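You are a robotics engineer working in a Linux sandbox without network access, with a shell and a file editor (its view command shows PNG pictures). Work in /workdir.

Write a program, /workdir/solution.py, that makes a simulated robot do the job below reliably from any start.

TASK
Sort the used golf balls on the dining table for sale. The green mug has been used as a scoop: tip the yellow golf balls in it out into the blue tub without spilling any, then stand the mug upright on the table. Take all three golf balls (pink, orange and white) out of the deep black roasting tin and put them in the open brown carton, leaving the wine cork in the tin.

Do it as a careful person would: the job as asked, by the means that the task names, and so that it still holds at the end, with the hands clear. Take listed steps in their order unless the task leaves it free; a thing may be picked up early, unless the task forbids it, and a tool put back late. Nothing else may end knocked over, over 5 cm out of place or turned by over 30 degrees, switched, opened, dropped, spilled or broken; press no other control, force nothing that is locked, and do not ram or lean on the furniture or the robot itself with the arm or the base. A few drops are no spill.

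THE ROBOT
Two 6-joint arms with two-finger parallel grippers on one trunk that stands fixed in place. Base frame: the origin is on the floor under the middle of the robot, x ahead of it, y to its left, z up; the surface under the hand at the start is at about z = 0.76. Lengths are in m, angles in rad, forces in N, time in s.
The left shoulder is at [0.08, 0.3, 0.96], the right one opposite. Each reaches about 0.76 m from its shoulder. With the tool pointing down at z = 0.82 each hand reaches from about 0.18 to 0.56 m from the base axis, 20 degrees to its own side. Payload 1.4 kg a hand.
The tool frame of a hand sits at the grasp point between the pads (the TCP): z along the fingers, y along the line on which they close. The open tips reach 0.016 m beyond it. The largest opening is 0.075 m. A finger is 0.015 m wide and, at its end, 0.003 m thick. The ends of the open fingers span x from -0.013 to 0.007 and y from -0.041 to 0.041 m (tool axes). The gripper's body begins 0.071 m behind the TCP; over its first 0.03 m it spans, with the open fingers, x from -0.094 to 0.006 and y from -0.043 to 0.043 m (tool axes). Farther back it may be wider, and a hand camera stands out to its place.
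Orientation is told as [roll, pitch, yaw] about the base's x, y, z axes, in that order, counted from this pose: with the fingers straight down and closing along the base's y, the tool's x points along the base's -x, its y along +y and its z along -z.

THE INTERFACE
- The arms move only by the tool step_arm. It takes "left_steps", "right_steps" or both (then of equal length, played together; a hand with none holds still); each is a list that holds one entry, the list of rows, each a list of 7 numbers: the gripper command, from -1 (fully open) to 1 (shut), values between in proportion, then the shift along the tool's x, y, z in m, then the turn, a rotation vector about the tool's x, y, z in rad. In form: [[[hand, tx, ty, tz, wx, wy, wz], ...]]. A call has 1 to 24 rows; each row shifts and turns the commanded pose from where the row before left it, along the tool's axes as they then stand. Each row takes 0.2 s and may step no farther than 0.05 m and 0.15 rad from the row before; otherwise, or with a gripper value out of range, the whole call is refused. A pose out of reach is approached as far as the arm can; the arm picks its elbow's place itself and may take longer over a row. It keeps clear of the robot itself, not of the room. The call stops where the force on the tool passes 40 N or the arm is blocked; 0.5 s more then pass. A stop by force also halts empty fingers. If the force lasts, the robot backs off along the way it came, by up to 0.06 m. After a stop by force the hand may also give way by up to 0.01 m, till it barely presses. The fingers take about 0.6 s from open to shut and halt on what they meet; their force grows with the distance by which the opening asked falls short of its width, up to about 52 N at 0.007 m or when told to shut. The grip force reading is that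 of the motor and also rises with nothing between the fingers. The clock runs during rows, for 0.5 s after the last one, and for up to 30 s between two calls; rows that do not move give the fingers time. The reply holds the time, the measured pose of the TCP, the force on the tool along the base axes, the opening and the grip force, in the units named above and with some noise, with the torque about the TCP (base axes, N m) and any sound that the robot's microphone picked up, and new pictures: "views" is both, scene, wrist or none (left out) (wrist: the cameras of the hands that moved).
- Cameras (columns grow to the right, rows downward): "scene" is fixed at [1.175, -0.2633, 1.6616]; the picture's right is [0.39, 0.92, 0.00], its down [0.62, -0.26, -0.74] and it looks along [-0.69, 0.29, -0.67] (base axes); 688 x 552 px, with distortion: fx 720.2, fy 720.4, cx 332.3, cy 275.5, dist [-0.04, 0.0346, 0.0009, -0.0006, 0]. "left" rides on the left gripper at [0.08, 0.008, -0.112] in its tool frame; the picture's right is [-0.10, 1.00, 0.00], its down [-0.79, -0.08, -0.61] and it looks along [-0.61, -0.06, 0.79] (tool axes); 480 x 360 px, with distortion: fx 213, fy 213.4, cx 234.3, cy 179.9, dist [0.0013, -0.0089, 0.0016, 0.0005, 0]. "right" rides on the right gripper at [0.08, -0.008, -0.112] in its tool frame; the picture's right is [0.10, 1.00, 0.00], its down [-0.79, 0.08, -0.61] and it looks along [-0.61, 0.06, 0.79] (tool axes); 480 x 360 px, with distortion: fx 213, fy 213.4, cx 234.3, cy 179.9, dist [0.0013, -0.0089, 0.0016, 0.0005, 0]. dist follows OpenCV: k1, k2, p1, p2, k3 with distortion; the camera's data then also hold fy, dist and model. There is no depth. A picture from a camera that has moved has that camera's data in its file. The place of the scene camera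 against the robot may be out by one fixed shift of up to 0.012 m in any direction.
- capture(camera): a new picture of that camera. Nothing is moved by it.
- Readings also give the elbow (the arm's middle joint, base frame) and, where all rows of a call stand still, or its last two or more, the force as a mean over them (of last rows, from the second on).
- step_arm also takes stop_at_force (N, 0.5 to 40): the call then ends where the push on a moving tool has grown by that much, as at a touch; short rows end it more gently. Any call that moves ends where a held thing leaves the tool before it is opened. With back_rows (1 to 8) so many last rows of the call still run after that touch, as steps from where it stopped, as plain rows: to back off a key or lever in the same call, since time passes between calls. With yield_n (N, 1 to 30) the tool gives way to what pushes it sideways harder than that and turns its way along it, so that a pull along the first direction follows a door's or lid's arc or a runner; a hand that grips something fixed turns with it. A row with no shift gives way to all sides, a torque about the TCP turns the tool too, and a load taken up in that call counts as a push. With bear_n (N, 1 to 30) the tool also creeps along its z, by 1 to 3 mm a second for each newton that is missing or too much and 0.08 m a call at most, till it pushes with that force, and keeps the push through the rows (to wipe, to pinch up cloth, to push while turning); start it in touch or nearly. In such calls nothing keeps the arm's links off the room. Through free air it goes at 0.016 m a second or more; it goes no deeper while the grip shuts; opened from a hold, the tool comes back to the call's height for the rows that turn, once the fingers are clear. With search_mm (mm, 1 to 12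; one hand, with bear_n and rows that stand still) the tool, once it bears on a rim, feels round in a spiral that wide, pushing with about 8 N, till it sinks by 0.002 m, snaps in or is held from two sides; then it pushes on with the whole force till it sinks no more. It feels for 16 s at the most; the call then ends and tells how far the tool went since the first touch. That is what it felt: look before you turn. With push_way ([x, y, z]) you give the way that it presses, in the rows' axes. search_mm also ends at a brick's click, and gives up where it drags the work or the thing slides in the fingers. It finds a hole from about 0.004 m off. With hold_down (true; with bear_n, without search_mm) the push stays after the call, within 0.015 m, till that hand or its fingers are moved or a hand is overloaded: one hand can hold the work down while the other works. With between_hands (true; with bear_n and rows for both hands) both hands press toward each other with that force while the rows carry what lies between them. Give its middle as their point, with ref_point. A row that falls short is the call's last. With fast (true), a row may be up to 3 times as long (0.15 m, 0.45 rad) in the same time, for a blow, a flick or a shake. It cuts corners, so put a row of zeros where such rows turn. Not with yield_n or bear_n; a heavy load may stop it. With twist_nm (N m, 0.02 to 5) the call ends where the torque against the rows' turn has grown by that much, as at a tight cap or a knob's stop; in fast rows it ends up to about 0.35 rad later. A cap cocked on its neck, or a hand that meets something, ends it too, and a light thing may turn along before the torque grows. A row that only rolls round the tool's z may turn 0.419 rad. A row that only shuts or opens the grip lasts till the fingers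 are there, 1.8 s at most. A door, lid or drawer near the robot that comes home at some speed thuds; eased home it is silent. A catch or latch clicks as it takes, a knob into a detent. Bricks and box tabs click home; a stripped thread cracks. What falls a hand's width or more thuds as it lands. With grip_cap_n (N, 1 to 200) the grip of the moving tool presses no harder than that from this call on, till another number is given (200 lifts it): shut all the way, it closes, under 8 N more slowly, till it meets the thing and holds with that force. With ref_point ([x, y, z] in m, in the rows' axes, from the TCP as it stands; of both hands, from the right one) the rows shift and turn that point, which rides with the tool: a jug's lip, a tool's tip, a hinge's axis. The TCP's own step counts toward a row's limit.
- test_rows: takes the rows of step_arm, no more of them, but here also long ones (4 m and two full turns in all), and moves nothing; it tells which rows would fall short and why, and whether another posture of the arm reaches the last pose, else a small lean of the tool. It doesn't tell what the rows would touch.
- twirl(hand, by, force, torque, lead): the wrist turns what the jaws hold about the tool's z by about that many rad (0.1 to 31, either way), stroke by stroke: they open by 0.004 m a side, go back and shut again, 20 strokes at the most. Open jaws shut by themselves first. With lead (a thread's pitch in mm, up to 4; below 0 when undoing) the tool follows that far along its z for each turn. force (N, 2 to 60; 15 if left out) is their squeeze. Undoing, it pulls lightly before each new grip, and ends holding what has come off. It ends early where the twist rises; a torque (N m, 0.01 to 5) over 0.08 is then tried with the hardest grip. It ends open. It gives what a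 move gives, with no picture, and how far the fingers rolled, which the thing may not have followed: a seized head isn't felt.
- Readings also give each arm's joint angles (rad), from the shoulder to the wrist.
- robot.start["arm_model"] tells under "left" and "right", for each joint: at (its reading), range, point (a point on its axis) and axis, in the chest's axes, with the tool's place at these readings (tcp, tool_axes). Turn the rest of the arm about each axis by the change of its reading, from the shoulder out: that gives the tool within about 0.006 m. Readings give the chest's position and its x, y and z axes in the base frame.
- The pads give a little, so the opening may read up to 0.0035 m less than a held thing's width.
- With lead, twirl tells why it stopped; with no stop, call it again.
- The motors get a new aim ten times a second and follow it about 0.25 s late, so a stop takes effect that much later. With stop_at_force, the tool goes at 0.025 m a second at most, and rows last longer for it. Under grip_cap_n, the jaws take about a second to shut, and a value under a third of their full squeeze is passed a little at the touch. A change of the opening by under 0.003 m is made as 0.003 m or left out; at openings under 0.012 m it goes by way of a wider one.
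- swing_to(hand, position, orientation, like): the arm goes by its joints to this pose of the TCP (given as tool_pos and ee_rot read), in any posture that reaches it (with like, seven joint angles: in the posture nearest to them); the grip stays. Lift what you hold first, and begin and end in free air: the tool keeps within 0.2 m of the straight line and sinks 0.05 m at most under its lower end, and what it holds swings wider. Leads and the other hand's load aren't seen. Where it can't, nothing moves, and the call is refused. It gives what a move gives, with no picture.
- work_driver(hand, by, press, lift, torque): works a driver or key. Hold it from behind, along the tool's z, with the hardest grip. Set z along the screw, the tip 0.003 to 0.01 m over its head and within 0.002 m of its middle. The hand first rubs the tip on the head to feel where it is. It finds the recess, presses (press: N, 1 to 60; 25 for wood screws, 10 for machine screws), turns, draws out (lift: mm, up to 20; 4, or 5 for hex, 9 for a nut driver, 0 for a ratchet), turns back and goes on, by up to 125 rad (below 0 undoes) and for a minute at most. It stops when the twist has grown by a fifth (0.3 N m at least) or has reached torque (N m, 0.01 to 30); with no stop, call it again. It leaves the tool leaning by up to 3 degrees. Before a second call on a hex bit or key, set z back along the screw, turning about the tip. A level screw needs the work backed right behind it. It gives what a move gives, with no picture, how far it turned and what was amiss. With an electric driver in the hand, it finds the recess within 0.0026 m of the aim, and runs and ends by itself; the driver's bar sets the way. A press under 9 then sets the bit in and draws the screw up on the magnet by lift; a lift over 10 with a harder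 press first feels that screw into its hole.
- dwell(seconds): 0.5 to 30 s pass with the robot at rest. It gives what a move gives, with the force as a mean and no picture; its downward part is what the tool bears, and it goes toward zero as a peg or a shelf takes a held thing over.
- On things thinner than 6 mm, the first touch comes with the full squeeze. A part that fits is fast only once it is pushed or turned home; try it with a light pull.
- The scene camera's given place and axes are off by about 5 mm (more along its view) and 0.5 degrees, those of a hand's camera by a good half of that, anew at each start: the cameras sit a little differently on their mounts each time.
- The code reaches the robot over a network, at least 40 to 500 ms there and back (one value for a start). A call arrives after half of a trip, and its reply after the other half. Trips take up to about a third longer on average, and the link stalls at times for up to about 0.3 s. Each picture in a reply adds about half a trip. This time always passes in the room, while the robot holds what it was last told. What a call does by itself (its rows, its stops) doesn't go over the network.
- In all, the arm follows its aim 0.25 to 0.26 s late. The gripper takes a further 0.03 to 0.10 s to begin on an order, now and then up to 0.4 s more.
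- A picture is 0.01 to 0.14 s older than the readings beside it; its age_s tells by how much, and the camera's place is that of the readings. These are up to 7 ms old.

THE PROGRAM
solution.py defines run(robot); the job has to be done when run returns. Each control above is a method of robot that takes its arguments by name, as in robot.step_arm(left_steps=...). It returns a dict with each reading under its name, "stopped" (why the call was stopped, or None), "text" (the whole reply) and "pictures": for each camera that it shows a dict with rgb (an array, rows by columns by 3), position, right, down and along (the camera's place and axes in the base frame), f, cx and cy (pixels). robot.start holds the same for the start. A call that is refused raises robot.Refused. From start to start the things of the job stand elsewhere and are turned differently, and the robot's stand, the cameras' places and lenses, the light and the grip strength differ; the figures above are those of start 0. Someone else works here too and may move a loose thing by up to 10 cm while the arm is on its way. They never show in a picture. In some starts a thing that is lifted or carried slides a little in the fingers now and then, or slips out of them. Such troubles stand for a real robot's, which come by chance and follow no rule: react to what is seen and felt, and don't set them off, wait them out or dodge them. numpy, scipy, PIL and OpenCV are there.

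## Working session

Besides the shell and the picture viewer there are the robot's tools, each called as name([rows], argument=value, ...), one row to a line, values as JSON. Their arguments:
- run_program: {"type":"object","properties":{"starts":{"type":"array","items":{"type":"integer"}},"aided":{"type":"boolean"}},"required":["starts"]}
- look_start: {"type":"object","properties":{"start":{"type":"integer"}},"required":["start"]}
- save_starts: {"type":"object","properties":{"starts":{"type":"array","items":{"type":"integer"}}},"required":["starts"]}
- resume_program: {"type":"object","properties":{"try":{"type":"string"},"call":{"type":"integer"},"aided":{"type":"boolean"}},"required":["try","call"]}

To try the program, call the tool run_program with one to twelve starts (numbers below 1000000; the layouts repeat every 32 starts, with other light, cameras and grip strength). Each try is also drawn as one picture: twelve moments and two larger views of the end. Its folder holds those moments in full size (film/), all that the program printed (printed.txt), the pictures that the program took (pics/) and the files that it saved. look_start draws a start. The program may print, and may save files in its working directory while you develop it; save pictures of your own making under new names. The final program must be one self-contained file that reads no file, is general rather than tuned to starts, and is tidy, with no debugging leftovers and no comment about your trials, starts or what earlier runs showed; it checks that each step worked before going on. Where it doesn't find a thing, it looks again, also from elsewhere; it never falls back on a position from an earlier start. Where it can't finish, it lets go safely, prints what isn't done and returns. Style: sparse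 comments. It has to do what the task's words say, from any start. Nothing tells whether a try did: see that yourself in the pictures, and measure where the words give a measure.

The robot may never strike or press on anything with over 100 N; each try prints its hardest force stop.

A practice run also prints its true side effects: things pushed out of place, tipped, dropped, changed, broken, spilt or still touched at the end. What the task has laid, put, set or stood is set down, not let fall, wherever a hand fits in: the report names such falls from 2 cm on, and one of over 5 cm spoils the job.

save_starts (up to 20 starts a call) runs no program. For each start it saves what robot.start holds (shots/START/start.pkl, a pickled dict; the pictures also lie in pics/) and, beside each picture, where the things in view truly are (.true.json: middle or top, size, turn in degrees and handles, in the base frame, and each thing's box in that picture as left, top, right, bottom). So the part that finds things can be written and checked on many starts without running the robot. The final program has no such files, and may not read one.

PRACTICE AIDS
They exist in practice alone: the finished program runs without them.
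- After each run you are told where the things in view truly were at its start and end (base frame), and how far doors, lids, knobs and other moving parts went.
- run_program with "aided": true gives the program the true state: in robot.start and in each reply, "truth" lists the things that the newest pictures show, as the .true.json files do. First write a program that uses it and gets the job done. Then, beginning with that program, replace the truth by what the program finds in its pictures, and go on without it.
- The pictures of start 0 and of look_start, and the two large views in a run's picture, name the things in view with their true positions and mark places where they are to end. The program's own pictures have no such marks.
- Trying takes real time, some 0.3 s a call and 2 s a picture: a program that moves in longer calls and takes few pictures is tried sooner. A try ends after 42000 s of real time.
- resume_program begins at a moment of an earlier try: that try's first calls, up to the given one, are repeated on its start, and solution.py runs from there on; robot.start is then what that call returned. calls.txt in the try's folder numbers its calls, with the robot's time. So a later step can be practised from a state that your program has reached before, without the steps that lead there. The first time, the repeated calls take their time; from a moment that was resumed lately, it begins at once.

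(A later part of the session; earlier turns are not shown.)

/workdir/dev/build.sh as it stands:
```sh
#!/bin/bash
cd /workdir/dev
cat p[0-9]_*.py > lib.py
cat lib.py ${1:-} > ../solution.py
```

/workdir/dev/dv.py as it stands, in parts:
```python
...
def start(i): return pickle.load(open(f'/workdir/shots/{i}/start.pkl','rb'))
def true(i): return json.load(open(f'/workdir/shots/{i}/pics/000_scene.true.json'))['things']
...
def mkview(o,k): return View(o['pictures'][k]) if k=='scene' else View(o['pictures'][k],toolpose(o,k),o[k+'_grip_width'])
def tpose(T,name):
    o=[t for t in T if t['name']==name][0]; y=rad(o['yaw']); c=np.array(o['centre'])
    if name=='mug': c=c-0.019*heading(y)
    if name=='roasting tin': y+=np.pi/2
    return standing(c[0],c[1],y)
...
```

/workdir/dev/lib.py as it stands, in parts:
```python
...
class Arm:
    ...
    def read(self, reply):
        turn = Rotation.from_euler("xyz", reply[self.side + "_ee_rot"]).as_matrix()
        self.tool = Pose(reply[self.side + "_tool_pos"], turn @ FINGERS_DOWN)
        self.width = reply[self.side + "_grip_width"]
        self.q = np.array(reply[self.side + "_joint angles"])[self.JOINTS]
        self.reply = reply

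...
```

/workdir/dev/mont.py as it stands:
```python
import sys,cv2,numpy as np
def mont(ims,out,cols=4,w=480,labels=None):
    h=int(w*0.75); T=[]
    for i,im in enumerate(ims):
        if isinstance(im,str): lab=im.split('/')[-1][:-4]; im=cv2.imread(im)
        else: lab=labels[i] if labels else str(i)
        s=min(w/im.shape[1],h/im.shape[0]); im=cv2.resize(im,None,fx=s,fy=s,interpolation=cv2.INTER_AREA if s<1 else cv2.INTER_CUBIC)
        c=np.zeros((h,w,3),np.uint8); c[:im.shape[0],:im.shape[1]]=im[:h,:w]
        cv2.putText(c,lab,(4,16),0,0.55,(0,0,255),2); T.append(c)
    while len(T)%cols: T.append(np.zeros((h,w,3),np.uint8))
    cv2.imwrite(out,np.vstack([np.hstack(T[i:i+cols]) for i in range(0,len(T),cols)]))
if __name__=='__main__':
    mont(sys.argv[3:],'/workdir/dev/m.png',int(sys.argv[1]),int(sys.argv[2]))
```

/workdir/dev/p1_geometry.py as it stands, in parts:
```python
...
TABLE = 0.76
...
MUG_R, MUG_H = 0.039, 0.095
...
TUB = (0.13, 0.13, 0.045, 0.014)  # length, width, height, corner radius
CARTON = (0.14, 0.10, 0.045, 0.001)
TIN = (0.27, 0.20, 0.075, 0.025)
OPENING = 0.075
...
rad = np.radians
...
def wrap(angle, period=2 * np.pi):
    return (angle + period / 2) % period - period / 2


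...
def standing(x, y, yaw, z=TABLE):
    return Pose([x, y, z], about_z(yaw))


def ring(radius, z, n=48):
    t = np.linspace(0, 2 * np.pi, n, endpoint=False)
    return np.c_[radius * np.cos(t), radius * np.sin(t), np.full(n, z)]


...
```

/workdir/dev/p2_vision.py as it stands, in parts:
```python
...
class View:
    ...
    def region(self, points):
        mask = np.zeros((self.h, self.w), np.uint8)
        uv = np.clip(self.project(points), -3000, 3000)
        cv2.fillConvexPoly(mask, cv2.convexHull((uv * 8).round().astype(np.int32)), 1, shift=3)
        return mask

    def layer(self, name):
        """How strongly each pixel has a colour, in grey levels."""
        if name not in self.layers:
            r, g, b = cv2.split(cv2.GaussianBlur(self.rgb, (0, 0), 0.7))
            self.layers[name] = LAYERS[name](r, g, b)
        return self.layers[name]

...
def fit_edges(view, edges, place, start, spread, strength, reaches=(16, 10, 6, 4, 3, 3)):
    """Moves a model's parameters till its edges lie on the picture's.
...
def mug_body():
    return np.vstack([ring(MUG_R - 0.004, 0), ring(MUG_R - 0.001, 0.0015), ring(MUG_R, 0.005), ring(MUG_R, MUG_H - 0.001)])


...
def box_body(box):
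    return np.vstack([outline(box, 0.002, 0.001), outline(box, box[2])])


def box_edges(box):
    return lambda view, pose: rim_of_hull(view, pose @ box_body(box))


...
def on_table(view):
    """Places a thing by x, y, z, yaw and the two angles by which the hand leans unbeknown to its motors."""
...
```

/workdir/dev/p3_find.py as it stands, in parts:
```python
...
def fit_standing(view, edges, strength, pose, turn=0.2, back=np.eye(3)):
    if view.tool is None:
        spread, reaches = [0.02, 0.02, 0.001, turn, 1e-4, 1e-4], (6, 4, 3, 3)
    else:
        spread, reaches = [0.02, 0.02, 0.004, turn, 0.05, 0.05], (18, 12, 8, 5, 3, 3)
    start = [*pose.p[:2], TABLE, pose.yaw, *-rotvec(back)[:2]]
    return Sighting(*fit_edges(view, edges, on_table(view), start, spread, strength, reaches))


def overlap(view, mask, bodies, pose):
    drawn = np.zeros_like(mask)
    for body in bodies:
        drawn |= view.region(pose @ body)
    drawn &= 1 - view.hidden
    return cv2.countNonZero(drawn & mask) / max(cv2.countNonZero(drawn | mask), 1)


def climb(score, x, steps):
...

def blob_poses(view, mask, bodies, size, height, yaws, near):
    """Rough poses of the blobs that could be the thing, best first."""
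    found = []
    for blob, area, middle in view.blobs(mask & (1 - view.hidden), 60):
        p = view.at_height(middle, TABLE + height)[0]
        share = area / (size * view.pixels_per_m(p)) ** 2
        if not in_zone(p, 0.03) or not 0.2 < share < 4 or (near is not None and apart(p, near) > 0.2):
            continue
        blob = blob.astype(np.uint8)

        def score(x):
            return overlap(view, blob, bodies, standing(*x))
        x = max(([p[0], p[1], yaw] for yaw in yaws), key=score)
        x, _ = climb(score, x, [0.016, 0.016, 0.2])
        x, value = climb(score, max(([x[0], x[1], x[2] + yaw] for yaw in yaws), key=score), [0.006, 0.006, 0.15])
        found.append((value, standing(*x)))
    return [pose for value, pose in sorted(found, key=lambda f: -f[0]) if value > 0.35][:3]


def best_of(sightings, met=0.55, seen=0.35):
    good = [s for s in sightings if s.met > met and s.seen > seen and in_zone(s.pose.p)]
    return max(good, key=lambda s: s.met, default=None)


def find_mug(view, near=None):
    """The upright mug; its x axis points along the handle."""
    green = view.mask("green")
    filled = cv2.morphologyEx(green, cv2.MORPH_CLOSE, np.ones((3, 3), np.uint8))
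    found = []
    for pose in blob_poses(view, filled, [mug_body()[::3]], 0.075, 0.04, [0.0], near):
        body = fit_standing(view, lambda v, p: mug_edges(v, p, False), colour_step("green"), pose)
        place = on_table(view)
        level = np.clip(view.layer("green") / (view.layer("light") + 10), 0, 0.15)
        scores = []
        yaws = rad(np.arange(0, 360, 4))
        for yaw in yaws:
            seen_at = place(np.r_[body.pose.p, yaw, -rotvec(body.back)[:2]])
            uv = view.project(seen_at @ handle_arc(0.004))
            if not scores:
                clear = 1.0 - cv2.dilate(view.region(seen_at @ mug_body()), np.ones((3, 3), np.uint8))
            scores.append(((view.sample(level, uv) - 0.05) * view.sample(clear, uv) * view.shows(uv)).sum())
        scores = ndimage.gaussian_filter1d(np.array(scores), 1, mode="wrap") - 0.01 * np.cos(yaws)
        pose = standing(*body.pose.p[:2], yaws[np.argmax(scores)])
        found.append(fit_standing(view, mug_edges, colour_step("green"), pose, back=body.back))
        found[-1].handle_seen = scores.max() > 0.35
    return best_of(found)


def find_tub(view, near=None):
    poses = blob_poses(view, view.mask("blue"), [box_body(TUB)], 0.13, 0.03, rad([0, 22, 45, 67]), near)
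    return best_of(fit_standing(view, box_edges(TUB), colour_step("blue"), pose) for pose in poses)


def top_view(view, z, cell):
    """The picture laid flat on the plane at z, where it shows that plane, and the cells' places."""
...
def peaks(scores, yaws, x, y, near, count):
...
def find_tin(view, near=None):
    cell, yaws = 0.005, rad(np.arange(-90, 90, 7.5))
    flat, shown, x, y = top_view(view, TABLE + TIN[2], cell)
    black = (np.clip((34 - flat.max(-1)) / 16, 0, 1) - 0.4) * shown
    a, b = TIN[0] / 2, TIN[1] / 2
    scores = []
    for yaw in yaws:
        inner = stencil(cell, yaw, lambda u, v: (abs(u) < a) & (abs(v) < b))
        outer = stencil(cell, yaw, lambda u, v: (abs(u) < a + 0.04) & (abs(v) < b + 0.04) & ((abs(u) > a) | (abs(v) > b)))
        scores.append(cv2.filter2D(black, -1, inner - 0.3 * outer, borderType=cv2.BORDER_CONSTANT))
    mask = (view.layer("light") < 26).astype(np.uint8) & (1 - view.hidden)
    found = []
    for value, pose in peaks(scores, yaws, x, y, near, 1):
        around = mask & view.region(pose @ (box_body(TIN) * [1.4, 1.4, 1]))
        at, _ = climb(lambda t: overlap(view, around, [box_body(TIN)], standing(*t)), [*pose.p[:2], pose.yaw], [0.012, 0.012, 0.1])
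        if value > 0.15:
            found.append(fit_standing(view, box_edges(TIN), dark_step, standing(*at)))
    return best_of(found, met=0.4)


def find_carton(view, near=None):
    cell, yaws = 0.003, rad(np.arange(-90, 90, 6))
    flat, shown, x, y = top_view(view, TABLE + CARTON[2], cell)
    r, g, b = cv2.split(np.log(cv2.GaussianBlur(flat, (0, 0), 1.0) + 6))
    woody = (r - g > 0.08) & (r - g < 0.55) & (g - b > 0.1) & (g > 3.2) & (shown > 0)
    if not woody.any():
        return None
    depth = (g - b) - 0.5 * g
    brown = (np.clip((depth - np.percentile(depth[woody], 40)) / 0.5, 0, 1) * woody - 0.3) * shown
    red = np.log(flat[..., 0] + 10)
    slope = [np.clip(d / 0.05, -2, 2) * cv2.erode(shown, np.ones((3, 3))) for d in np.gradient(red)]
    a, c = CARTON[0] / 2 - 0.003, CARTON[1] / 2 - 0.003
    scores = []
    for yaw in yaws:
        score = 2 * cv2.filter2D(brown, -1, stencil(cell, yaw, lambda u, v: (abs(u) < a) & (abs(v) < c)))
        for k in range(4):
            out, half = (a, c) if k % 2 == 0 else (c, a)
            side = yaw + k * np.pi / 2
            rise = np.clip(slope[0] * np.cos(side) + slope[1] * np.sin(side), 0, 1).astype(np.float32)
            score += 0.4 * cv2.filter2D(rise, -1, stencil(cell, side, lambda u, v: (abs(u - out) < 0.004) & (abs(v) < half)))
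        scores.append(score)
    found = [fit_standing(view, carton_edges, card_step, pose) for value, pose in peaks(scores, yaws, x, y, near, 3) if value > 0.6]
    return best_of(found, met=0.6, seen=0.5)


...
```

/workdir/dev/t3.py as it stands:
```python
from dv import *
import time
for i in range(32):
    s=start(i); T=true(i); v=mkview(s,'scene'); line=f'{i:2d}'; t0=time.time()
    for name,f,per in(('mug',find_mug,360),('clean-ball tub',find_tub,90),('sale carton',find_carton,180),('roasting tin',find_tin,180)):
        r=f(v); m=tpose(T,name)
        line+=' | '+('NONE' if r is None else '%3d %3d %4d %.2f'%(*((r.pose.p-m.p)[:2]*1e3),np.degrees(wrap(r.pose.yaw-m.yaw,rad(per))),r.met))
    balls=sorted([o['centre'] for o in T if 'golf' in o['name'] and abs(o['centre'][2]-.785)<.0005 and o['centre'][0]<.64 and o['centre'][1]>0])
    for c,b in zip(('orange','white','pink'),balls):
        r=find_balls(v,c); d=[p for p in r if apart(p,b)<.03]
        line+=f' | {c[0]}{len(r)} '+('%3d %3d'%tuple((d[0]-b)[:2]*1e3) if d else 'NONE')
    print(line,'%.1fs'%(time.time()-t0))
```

View /workdir/dev/m.png

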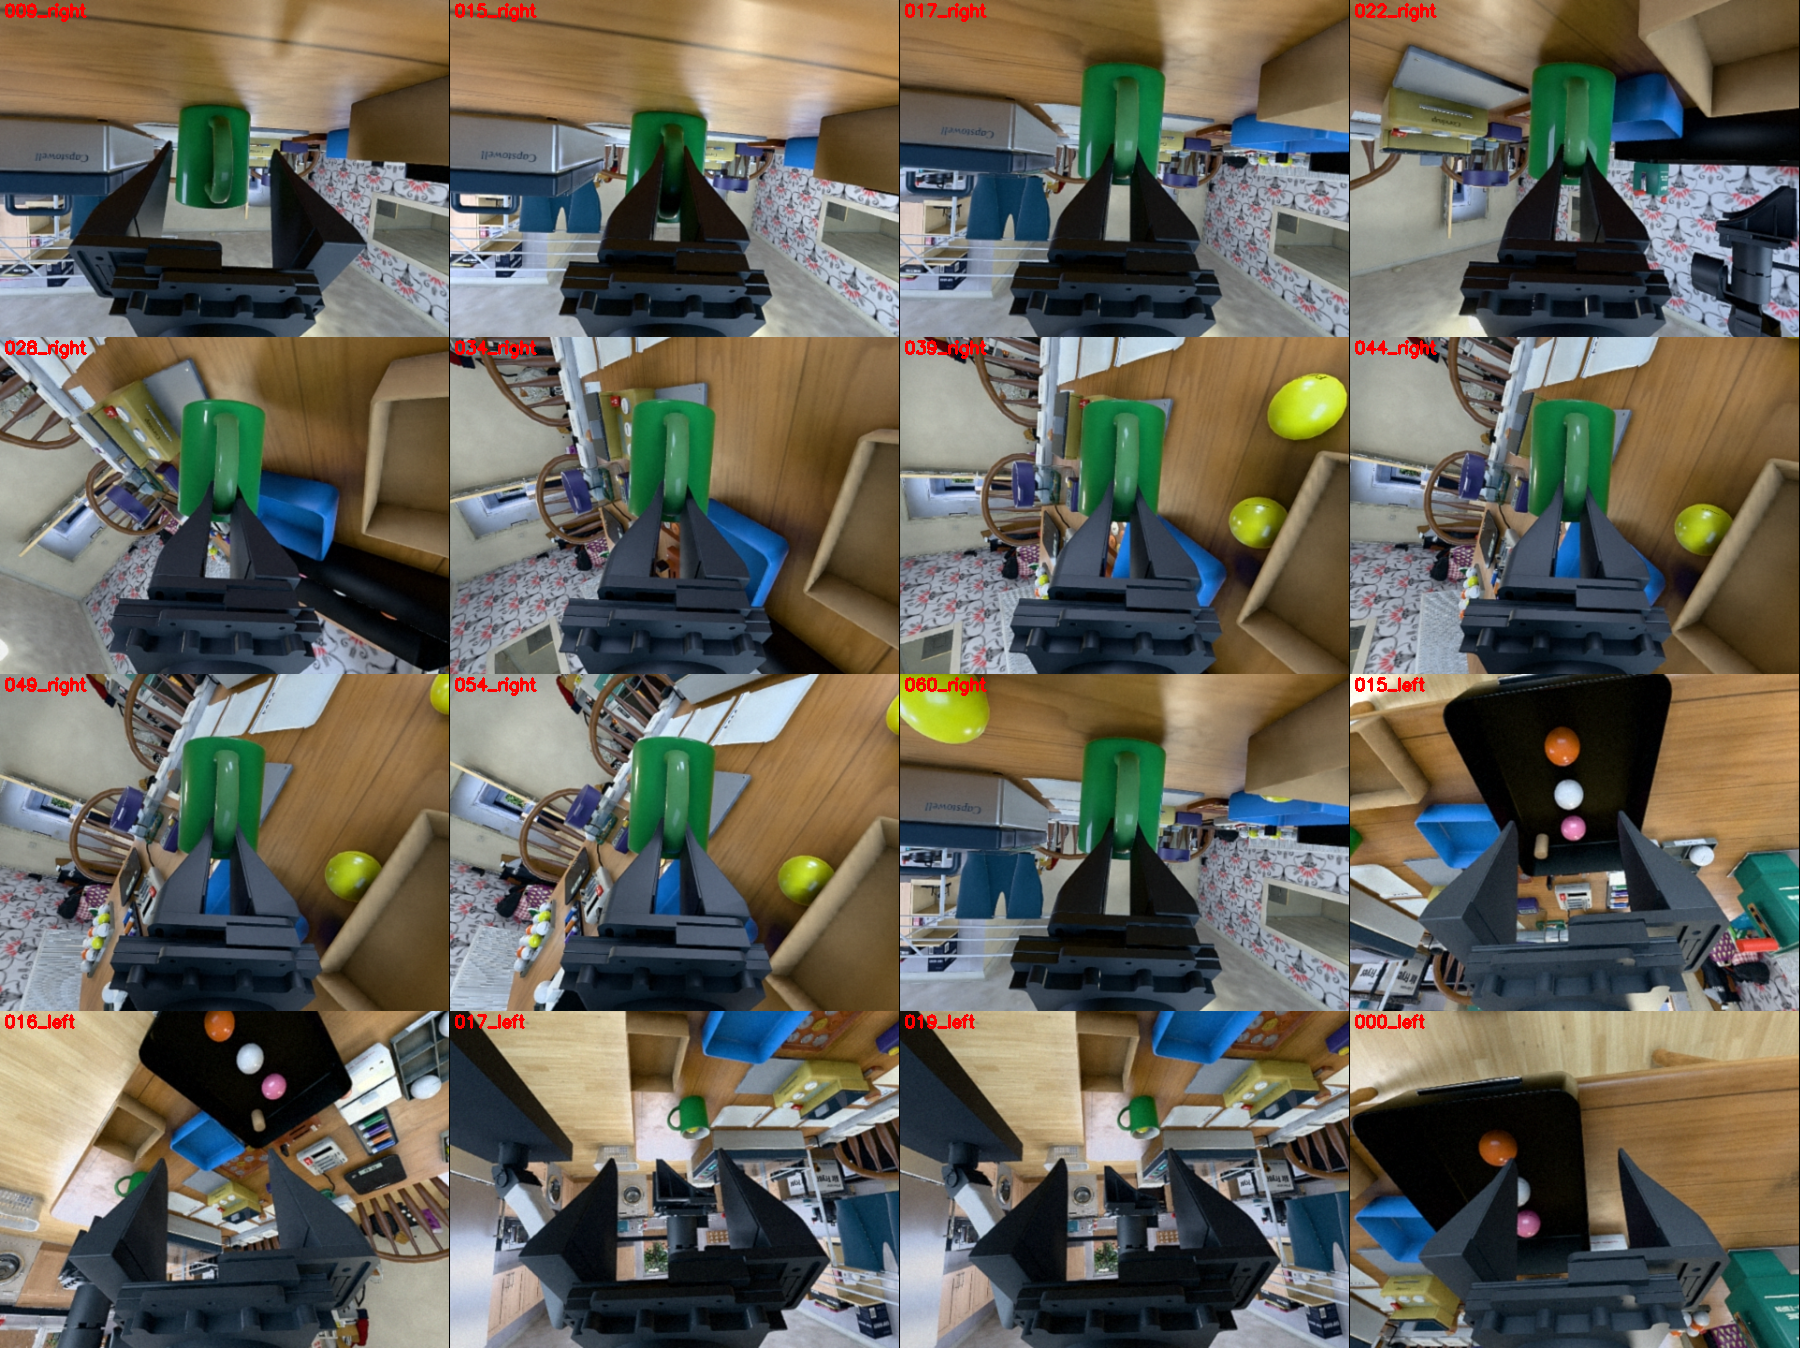

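```bash
cd /workdir/dev; cat > t5.py <<'E'
from dv import *
# tin size: which model fits best from the true pose
V=[(mkview(start(i),'scene'),tpose(true(i),'roasting tin')) for i in range(32)]
for L in (.27,.275,.28,.286):
  for W in (.2,.204):
    line=f'{L} {W}: '
    for r in (.012,.018,.025):
        box=(L,W,.075,r)
        line+=' %.3f'%np.mean([fit_edges(v,box_edges(box),on_table(v),[*m.p,m.yaw,0,0],[.02,.02,.001,.2,1e-4,1e-4],dark_step,(18,12,8,5,3,3))[1] for v,m in V])
    print(line)
ims=[]
for i in (0,2,6,8,13,18,25,29,31,3,12,26):
    v,m=V[i]; ims.append(cv2.resize(v.rgb[:,:,::-1].astype('uint8'),None,fx=1,fy=1))
mont(ims,'m.png',4,480,[str(i) for i in (0,2,6,8,13,18,25,29,31,3,12,26)])
E
python3 t5.py
```

```text
0.27 0.2:  0.763 0.756 0.714
0.27 0.204:  0.678 0.681 0.680
0.275 0.2:  0.820 0.820 0.798
0.275 0.204:  0.722 0.741 0.769
0.28 0.2:  0.753 0.789 0.778
0.28 0.204:  0.681 0.722 0.729
0.286 0.2:  0.656 0.664 0.700
0.286 0.204:  0.557 0.595 0.643
```

View /workdir/dev/m.png

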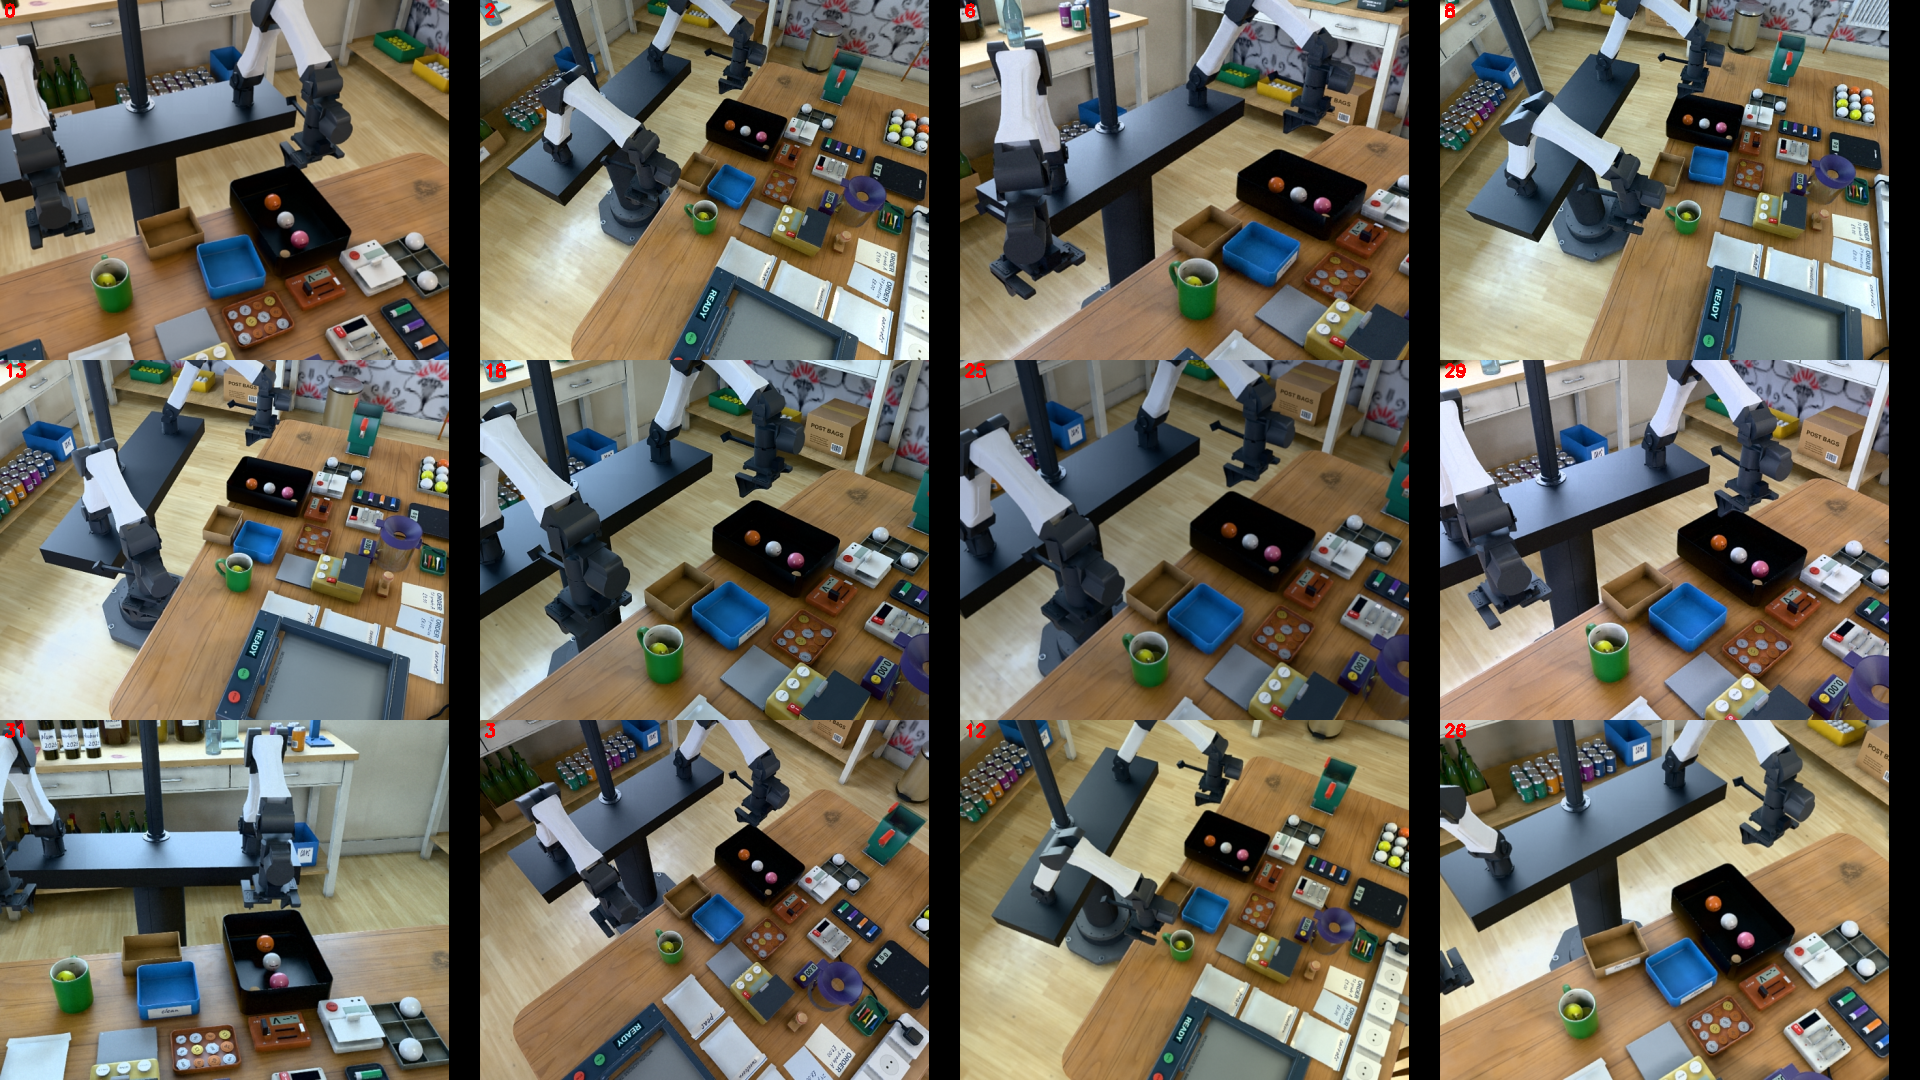

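```bash
cd /workdir/dev; cat > t6.py <<'E'
from dv import *
from collections import defaultdict
D=defaultdict(list)
for i in range(32):
    for t in true(i):
        if 'size' in t and 'centre' in t and 'golf' not in t['name']:
            y=rad(t['yaw']); s=t['size']; hx=abs(np.cos(y))*s[0]/2+abs(np.sin(y))*s[1]/2; hy=abs(np.sin(y))*s[0]/2+abs(np.cos(y))*s[1]/2
            c=t['centre']; D[t['name']].append([c[0]-hx,c[0]+hx,c[1]-hy,c[1]+hy,t['foot_top_z'][1]])
        elif 'golf' not in t['name']: D['~'+t['name']].append([0]*5)
for k,v in D.items():
    v=np.array(v); print(k,len(v),v.min(0),v.max(0))
for i in range(32):
    T=true(i); print(i,*[f"{n[:4]} {tpose(T,n).p[0]:.3f} {tpose(T,n).p[1]:.3f} {np.degrees(wrap(tpose(T,n).yaw,np.pi)):.0f} |" for n in ('mug','clean-ball tub','sale carton','roasting tin')],[ (t['top'],t['yaw']) for t in T if 'table' in t['name']])
E
python3 t6.py
```

```text
mug 32 [ 0.4354  0.5566 -0.3978 -0.3062  0.855 ] [ 0.5288  0.6512 -0.1798 -0.0902  0.855 ]
clean-ball tub 32 [ 0.4616  0.6004 -0.2454 -0.1026  0.805 ] [ 0.5676  0.7084 -0.0034  0.1414  0.805 ]
~dining table 32 [0 0 0 0 0] [0 0 0 0 0]
sale carton 32 [ 0.3394  0.4466 -0.2646 -0.1034  0.805 ] [ 0.434   0.534  -0.0365  0.1085  0.805 ]
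roasting tin 32 [ 0.3123  0.6177 -0.0177  0.2157  0.835 ] [0.4093 0.7077 0.1946 0.4234 0.835 ]
wine cork 32 [0.5708 0.5972 0.0076 0.0344 0.808 ] [0.6538 0.6782 0.2428 0.2692 0.808 ]
~monoxide detector test button 32 [0 0 0 0 0] [0 0 0 0 0]
monoxide detector 32 [0.5956 0.7204 0.1314 0.2446 0.795 ] [0.7086 0.8334 0.3893 0.5007 0.795 ]
battery tester 26 [0.6194 0.7106 0.0101 0.1299 0.795 ] [0.711  0.793  0.2391 0.3589 0.795 ]
~food pouch 16 [0 0 0 0 0] [0 0 0 0 0]
~monoxide detector battery flap 21 [0 0 0 0 0] [0 0 0 0 0]
~vacuum sealer start button 5 [0 0 0 0 0] [0 0 0 0 0]
~vacuum sealer stop button 5 [0 0 0 0 0] [0 0 0 0 0]
to-wash tray 3 [0.6537 0.8163 0.2645 0.3875 0.776 ] [0.6943 0.8637 0.3698 0.4822 0.776 ]
~battery tester contact slider 8 [0 0 0 0 0] [0 0 0 0 0]
~label printer balls button 1 [0 0 0 0 0] [0 0 0 0 0]
pound coin 2 [0.65  0.682 0.109 0.141 0.767] [0.6809 0.7131 0.1729 0.2051 0.767 ]
one penny coin 1 [0.6887 0.7113 0.1487 0.1713 0.766 ] [0.6887 0.7113 0.1487 0.1713 0.766 ]
0 mug 0.541 -0.235 0 | clea 0.572 0.028 -7 | sale 0.421 -0.065 -90 | roas 0.493 0.215 0 | [([0.496, 0.015, 0.76], -90.0)]
1 mug 0.560 -0.343 -6 | clea 0.580 -0.174 84 | sale 0.449 -0.130 -90 | roas 0.555 0.110 -6 | [([0.538, -0.089, 0.76], -96.0)]
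2 mug 0.605 -0.249 1 | clea 0.619 -0.077 86 | sale 0.481 -0.081 -89 | roas 0.548 0.200 1 | [([0.555, 0.0, 0.76], -89.0)]
3 mug 0.582 -0.234 -2 | clea 0.603 -0.043 1 | sale 0.466 -0.059 88 | roas 0.548 0.218 -2 | [([0.544, 0.018, 0.76], -92.0)]
4 mug 0.550 -0.238 3 | clea 0.556 -0.112 7 | sale 0.420 -0.074 -87 | roas 0.477 0.209 3 | [([0.491, 0.01, 0.76], -87.0)]
5 mug 0.549 -0.249 -2 | clea 0.584 0.012 3 | sale 0.434 -0.075 88 | roas 0.514 0.203 -2 | [([0.511, 0.003, 0.76], -92.0)]
6 mug 0.523 -0.332 -6 | clea 0.555 -0.135 89 | sale 0.420 -0.151 84 | roas 0.519 0.121 -6 | [([0.502, -0.079, 0.76], -96.0)]
7 mug 0.542 -0.205 -1 | clea 0.575 0.056 -2 | sale 0.425 -0.033 89 | roas 0.504 0.245 -1 | [([0.502, 0.045, 0.76], -91.0)]
8 mug 0.578 -0.200 2 | clea 0.586 0.047 -83 | sale 0.452 -0.034 -88 | roas 0.515 0.248 2 | [([0.524, 0.048, 0.76], -88.0)]
9 mug 0.556 -0.268 -6 | clea 0.600 -0.017 -4 | sale 0.445 -0.075 84 | roas 0.553 0.184 -6 | [([0.536, -0.015, 0.76], -96.0)]
10 mug 0.597 -0.231 -1 | clea 0.638 0.027 -5 | sale 0.484 -0.084 -90 | roas 0.554 0.219 -1 | [([0.554, 0.019, 0.76], -91.0)]
11 mug 0.599 -0.200 5 | clea 0.602 -0.066 10 | sale 0.463 -0.042 -85 | roas 0.510 0.244 5 | [([0.531, 0.045, 0.76], -85.0)]
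12 mug 0.549 -0.279 -7 | clea 0.573 -0.111 83 | sale 0.441 -0.091 81 | roas 0.552 0.174 -7 | [([0.532, -0.025, 0.76], -97.0)]
13 mug 0.517 -0.313 -5 | clea 0.537 -0.144 85 | sale 0.405 -0.098 87 | roas 0.511 0.140 -5 | [([0.495, -0.06, 0.76], -95.0)]
14 mug 0.515 -0.309 -4 | clea 0.531 -0.140 86 | sale 0.393 -0.110 87 | roas 0.497 0.143 -4 | [([0.486, -0.057, 0.76], -94.0)]
15 mug 0.567 -0.334 -4 | clea 0.595 -0.151 -89 | sale 0.459 -0.155 86 | roas 0.553 0.118 -4 | [([0.54, -0.081, 0.76], -94.0)]
16 mug 0.561 -0.207 2 | clea 0.567 0.023 -89 | sale 0.436 -0.041 -88 | roas 0.500 0.241 2 | [([0.508, 0.041, 0.76], -88.0)]
17 mug 0.543 -0.191 3 | clea 0.549 -0.037 -85 | sale 0.399 0.036 -87 | roas 0.471 0.256 3 | [([0.484, 0.056, 0.76], -87.0)]
18 mug 0.548 -0.226 -3 | clea 0.574 -0.033 83 | sale 0.437 -0.049 87 | roas 0.524 0.226 -3 | [([0.516, 0.026, 0.76], -93.0)]
19 mug 0.570 -0.281 0 | clea 0.585 -0.108 2 | sale 0.449 -0.111 -90 | roas 0.522 0.169 0 | [([0.524, -0.031, 0.76], -90.0)]
20 mug 0.559 -0.229 0 | clea 0.564 -0.060 -90 | sale 0.432 -0.054 -89 | roas 0.512 0.221 0 | [([0.514, 0.021, 0.76], -90.0)]
21 mug 0.569 -0.275 -4 | clea 0.593 -0.145 1 | sale 0.460 -0.097 86 | roas 0.552 0.177 -4 | [([0.541, -0.022, 0.76], -94.0)]
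22 mug 0.609 -0.204 5 | clea 0.597 0.019 9 | sale 0.472 -0.046 -85 | roas 0.517 0.239 5 | [([0.539, 0.04, 0.76], -85.0)]
23 mug 0.575 -0.261 2 | clea 0.572 -0.091 -88 | sale 0.439 -0.078 -84 | roas 0.507 0.186 2 | [([0.518, -0.014, 0.76], -88.0)]
24 mug 0.583 -0.221 -2 | clea 0.603 0.006 -2 | sale 0.467 -0.047 88 | roas 0.547 0.231 -2 | [([0.544, 0.031, 0.76], -92.0)]
25 mug 0.563 -0.245 0 | clea 0.574 -0.069 88 | sale 0.441 -0.075 -90 | roas 0.512 0.205 0 | [([0.516, 0.005, 0.76], -90.0)]
26 mug 0.521 -0.354 -7 | clea 0.564 -0.097 84 | sale 0.415 -0.184 75 | roas 0.525 0.099 -7 | [([0.504, -0.1, 0.76], -97.0)]
27 mug 0.603 -0.185 7 | clea 0.596 -0.003 4 | sale 0.462 -0.031 -83 | roas 0.500 0.256 7 | [([0.527, 0.058, 0.76], -83.0)]
28 mug 0.583 -0.252 -2 | clea 0.608 -0.020 87 | sale 0.468 -0.077 88 | roas 0.551 0.200 -2 | [([0.546, 0.0, 0.76], -92.0)]
29 mug 0.559 -0.170 6 | clea 0.553 0.035 -80 | sale 0.422 -0.013 -84 | roas 0.465 0.272 6 | [([0.488, 0.074, 0.76], -84.0)]
30 mug 0.553 -0.226 -3 | clea 0.567 -0.087 -2 | sale 0.439 -0.051 87 | roas 0.524 0.225 -3 | [([0.518, 0.025, 0.76], -93.0)]
31 mug 0.593 -0.133 6 | clea 0.582 0.069 -83 | sale 0.454 0.023 -84 | roas 0.495 0.309 6 | [([0.52, 0.11, 0.76], -84.0)]
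```

```bash
cd /workdir/dev; python3 - <<'E'
import re
s=open('p1_geometry.py').read()
s=s.replace("TIN = (0.27, 0.20, 0.075, 0.025)","TIN = (0.275, 0.20, 0.075, 0.016)\nCORK_R, CORK_H = 0.012, 0.048")
open('p1_geometry.py','w').write(s)
s=open('p3_find.py').read()
s=s.replace("[0.02, 0.02, 0.001, turn, 1e-4, 1e-4], (6, 4, 3, 3)","[0.02, 0.02, 0.001, turn, 1e-4, 1e-4], (8, 6, 4, 3, 3)")
s=s.replace('''def overlap(view, mask, bodies, pose):
    drawn = np.zeros_like(mask)
    for body in bodies:
        drawn |= view.region(pose @ body)
    drawn &= 1 - view.hidden
''','''def overlap(view, mask, body, pose, mouth=None):
    drawn = view.region(pose @ body) & (1 - view.hidden)
    if mouth is not None and view.eye[2] > TABLE + mouth[0, 2]:
        drawn &= 1 - view.region(pose @ mouth)
''')
s=s.replace("def blob_poses(view, mask, bodies, size, height, yaws, near):","def blob_poses(view, mask, body, size, height, yaws, near, mouth=None):")
s=s.replace("not 0.2 < share < 4 or","not 0.1 < share < 4 or")
s=s.replace("return overlap(view, blob, bodies, standing(*x))","return overlap(view, blob, body, standing(*x), mouth)")
s=s.replace("blob_poses(view, filled, [mug_body()[::3]], 0.075, 0.04, [0.0], near)","blob_poses(view, filled, mug_body()[::3], 0.075, 0.04, [0.0], near, ring(MUG_R - 0.003, MUG_H, 16))")
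s=s.replace('[box_body(TUB)], 0.13','box_body(TUB), 0.13')
old=s[s.index('    mask = (view.layer("light") < 26)'):s.index('def find_carton')]
new='''    mask = (view.layer("light") < 26).astype(np.uint8) & (1 - view.hidden)
    found = []
    for value, pose in peaks(scores, yaws, x, y, near, 1):
        around = mask & view.region(pose @ np.vstack([ring(0.22, 0, 16), ring(0.22, TIN[2], 16)]))

        def score(t):
            return overlap(view, around, box_body(TIN), standing(*t))
        for turn in rad([0, 45, 90, 135]) if value > 0.12 else []:
            at, share = climb(score, [*pose.p[:2], pose.yaw + turn], [0.016, 0.016, 0.15])
            if share > 0.45:
                found.append(fit_standing(view, box_edges(TIN), dark_step, standing(*at)))
    return best_of(found, met=0.45)


'''
s=s.replace(old,new)
s=s.replace("flat, shown, x, y = top_view(view, TABLE + TIN[2], cell)","flat, shown, x, y = top_view(view, TABLE + 0.6 * TIN[2], cell)")
open('p3_find.py','w').write(s)
E
./build.sh; python3 t3.py
```

```text
 0 | -11  -2    0 0.92 |  -8   0    0 1.00 | -10  -1    0 0.90 |  -6   1    0 0.77 | o1 -10   1 | w11 -11   2 | p2 -10   2 2.1s
 1 |  -3  10    0 0.91 |  -1  10    0 1.00 |  -3  10    0 1.00 |   0  11    0 1.00 | o3  -2  12 | w6  -2  13 | p1  -2  12 2.1s
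 2 |   3   0    0 0.93 |   3   0    0 1.00 |   2  -2    0 0.90 |   4   0    0 1.00 | o2   2   0 | w7   2   1 | p1   2   2 2.1s
 3 | -11   5    0 0.85 | -10   8    0 0.84 | -11   6    0 1.00 | -11  11    0 0.92 | o1 -13  12 | w8 -12  12 | p1 -11  12 2.2s
 4 |   6   0    0 0.92 |   9   0    0 1.00 |   8   0    0 1.00 |   9   3    0 0.82 | o2   8   3 | w9   8   3 | p1   9   2 2.1s
 5 |  -7 -12    1 0.96 |  -4 -12    0 0.84 |  -5  -9    0 1.00 |  -1 -10    0 0.79 | o1  -2 -10 | w9  -2 -10 | p2  -2 -11 1.8s
 6 |  -4  12   -1 0.95 |  -3  12    0 0.84 |  -3  10    0 1.00 |  -2  15    0 0.85 | o1  -4  16 | w10  -4  17 | p1  -4  17 1.7s
 7 |  -6  -5   -1 0.85 |  -4  -4    0 0.93 |  -5  -4    0 0.98 |  -3  -4   -1 0.87 | o2  -4  -5 | w7  -4  -5 | p1  -4  -4 2.0s
 8 |   4  -8    0 0.89 |   5  -7    0 1.00 |   3  -9    0 0.84 |   6  -6    0 0.77 | o3   4  -5 | w5   4  -4 | p1   5  -5 1.6s
 9 | -16   7    0 0.88 | -13  11    0 0.96 | -14   9    0 0.92 | -12  13    0 0.75 | o1 -13  12 | w6 -13  12 | p1 -12  11 1.7s
10 |  -8   5    0 0.93 |  -6   9    0 0.98 |  -7   7    0 0.94 |  -8  13    0 0.69 | o1  -8  11 | w5  -8  11 | p2  -6  11 1.8s
11 |  -1   7    0 0.96 |   0   5    0 0.85 |   0   6    0 0.98 |   4   7    0 0.95 | o4   4   7 | w4   3   7 | p1   3   6 1.9s
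12 |  -8 -10    0 0.88 |  -8 -11    0 1.00 |  -9 -13    0 0.67 |  -6 -11    0 0.98 | o2  -6 -11 | w5  -8 -10 | p1  -7 -10 1.8s
13 |   8  18   -1 0.92 |  10  21   -1 0.89 |   7  20    0 0.98 |  11  24    0 0.93 | o7  10  27 | w7 NONE | p1 NONE 2.2s
14 |  -2  17    0 0.89 |  -2  17    0 1.00 |  -2  17    0 1.00 |   0  17    0 0.61 | o1  -3  17 | w10  -3  17 | p1  -2  17 2.4s
15 | -16   1    0 0.88 | -16   0    0 1.00 | -16   0    0 0.95 | -15   1    0 1.00 | o6 -17   0 | w6 -18   1 | p1 -18   0 2.0s
16 | -22  -5    0 0.90 | -22  -3    0 1.00 | -24  -5    0 1.00 | -24  -1    0 0.89 | o5 -25  -1 | w6 -26   0 | p1 -24   0 2.0s
17 |  -2  -8    0 0.88 |   2  -8    0 0.74 |   3  -9    0 1.00 |   7 -11    0 0.62 | o4   5 -11 | w19   4 -10 | p1   4 -10 2.5s
18 | -11  -3   -1 0.81 |  -9  -3    0 0.79 | -11  -4    0 1.00 |  -8  -1    0 0.89 | o4  -9  -1 | w7  -9   0 | p1  -8  -1 2.5s
19 |   1 -27    1 0.88 |   5 -22    0 0.78 |   3 -21    0 1.00 |   5 -18    0 0.50 | o1   4 -18 | w8   4 -18 | p1   5 -18 2.0s
20 | -18   5    3 0.84 | -15   7    0 0.98 |   4   8   -1 0.86 |  -9   8    0 0.76 | o1 -13  10 | w14 -14   9 | p2 -13   9 2.1s
21 |  -3  10   -1 0.91 |   0  10   -1 0.94 |   0  11    0 0.98 |   1  14    0 0.87 | o4   0  14 | w8   0  14 | p2   1  13 2.1s
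22 |  -1  10    0 0.80 |   0  11    0 0.83 |   0  10    0 0.84 |   1  14    0 0.86 | o1   0  14 | w7   0  14 | p1   0  14 1.9s
23 |  -8 -10    2 0.88 |  -7  -7    0 0.97 |  -9  -7    0 1.00 |  -7  -5    0 0.82 | o3  -9  -4 | w9  -8  -4 | p1  -7  -3 1.7s
24 |   3  11    0 0.78 |   3  14    0 0.96 |   2  12    0 0.95 |   1  17    0 0.91 | o1   0  18 | w9   0  19 | p1   2  20 1.7s
25 |  -5   3    0 0.85 |  -3   4    0 1.00 |  -5   3    0 1.00 |  -3   7    0 0.89 | o4  -5   8 | w6  -5   8 | p1  -4   7 2.7s
26 | -15   4    0 0.85 | -10   5    0 0.82 | -13   5    0 0.91 | -11   9    0 0.66 | o4 -11   8 | w11 -11   9 | p1 -10   7 2.2s
27 |  -7   3   -1 0.85 |  -4   5    0 0.83 |  -4   6    0 0.95 |   0   7    0 0.88 | o5  -2   7 | w5  -1   7 | p1  -1   5 2.3s
28 |   2   4    0 0.93 |   5   3    0 1.00 |   7   4    0 0.77 |  10   4    0 0.61 | o1   7   4 | w8   6   5 | p1   5   4 2.3s
29 | -15 -11    0 0.89 | -12  -8    0 0.89 | -17  -9    0 0.98 | -16  -4    0 0.79 | o4 -19  -2 | w11 -17  -2 | p2 -14  -2 1.7s
30 |  -1   0   -1 0.88 |   0   4    0 1.00 |  -2   3    0 1.00 |   0   7    0 0.93 | o4  -2   8 | w7  -1   8 | p1   0   8 1.7s
31 |  -9  -5   -3 0.93 |  -7  -3    0 0.89 |  -9  -5    0 0.87 |  -6  -1    1 0.63 | o3 -13  -2 | w10 -13  -1 | p1 -12  -1 1.8s
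```

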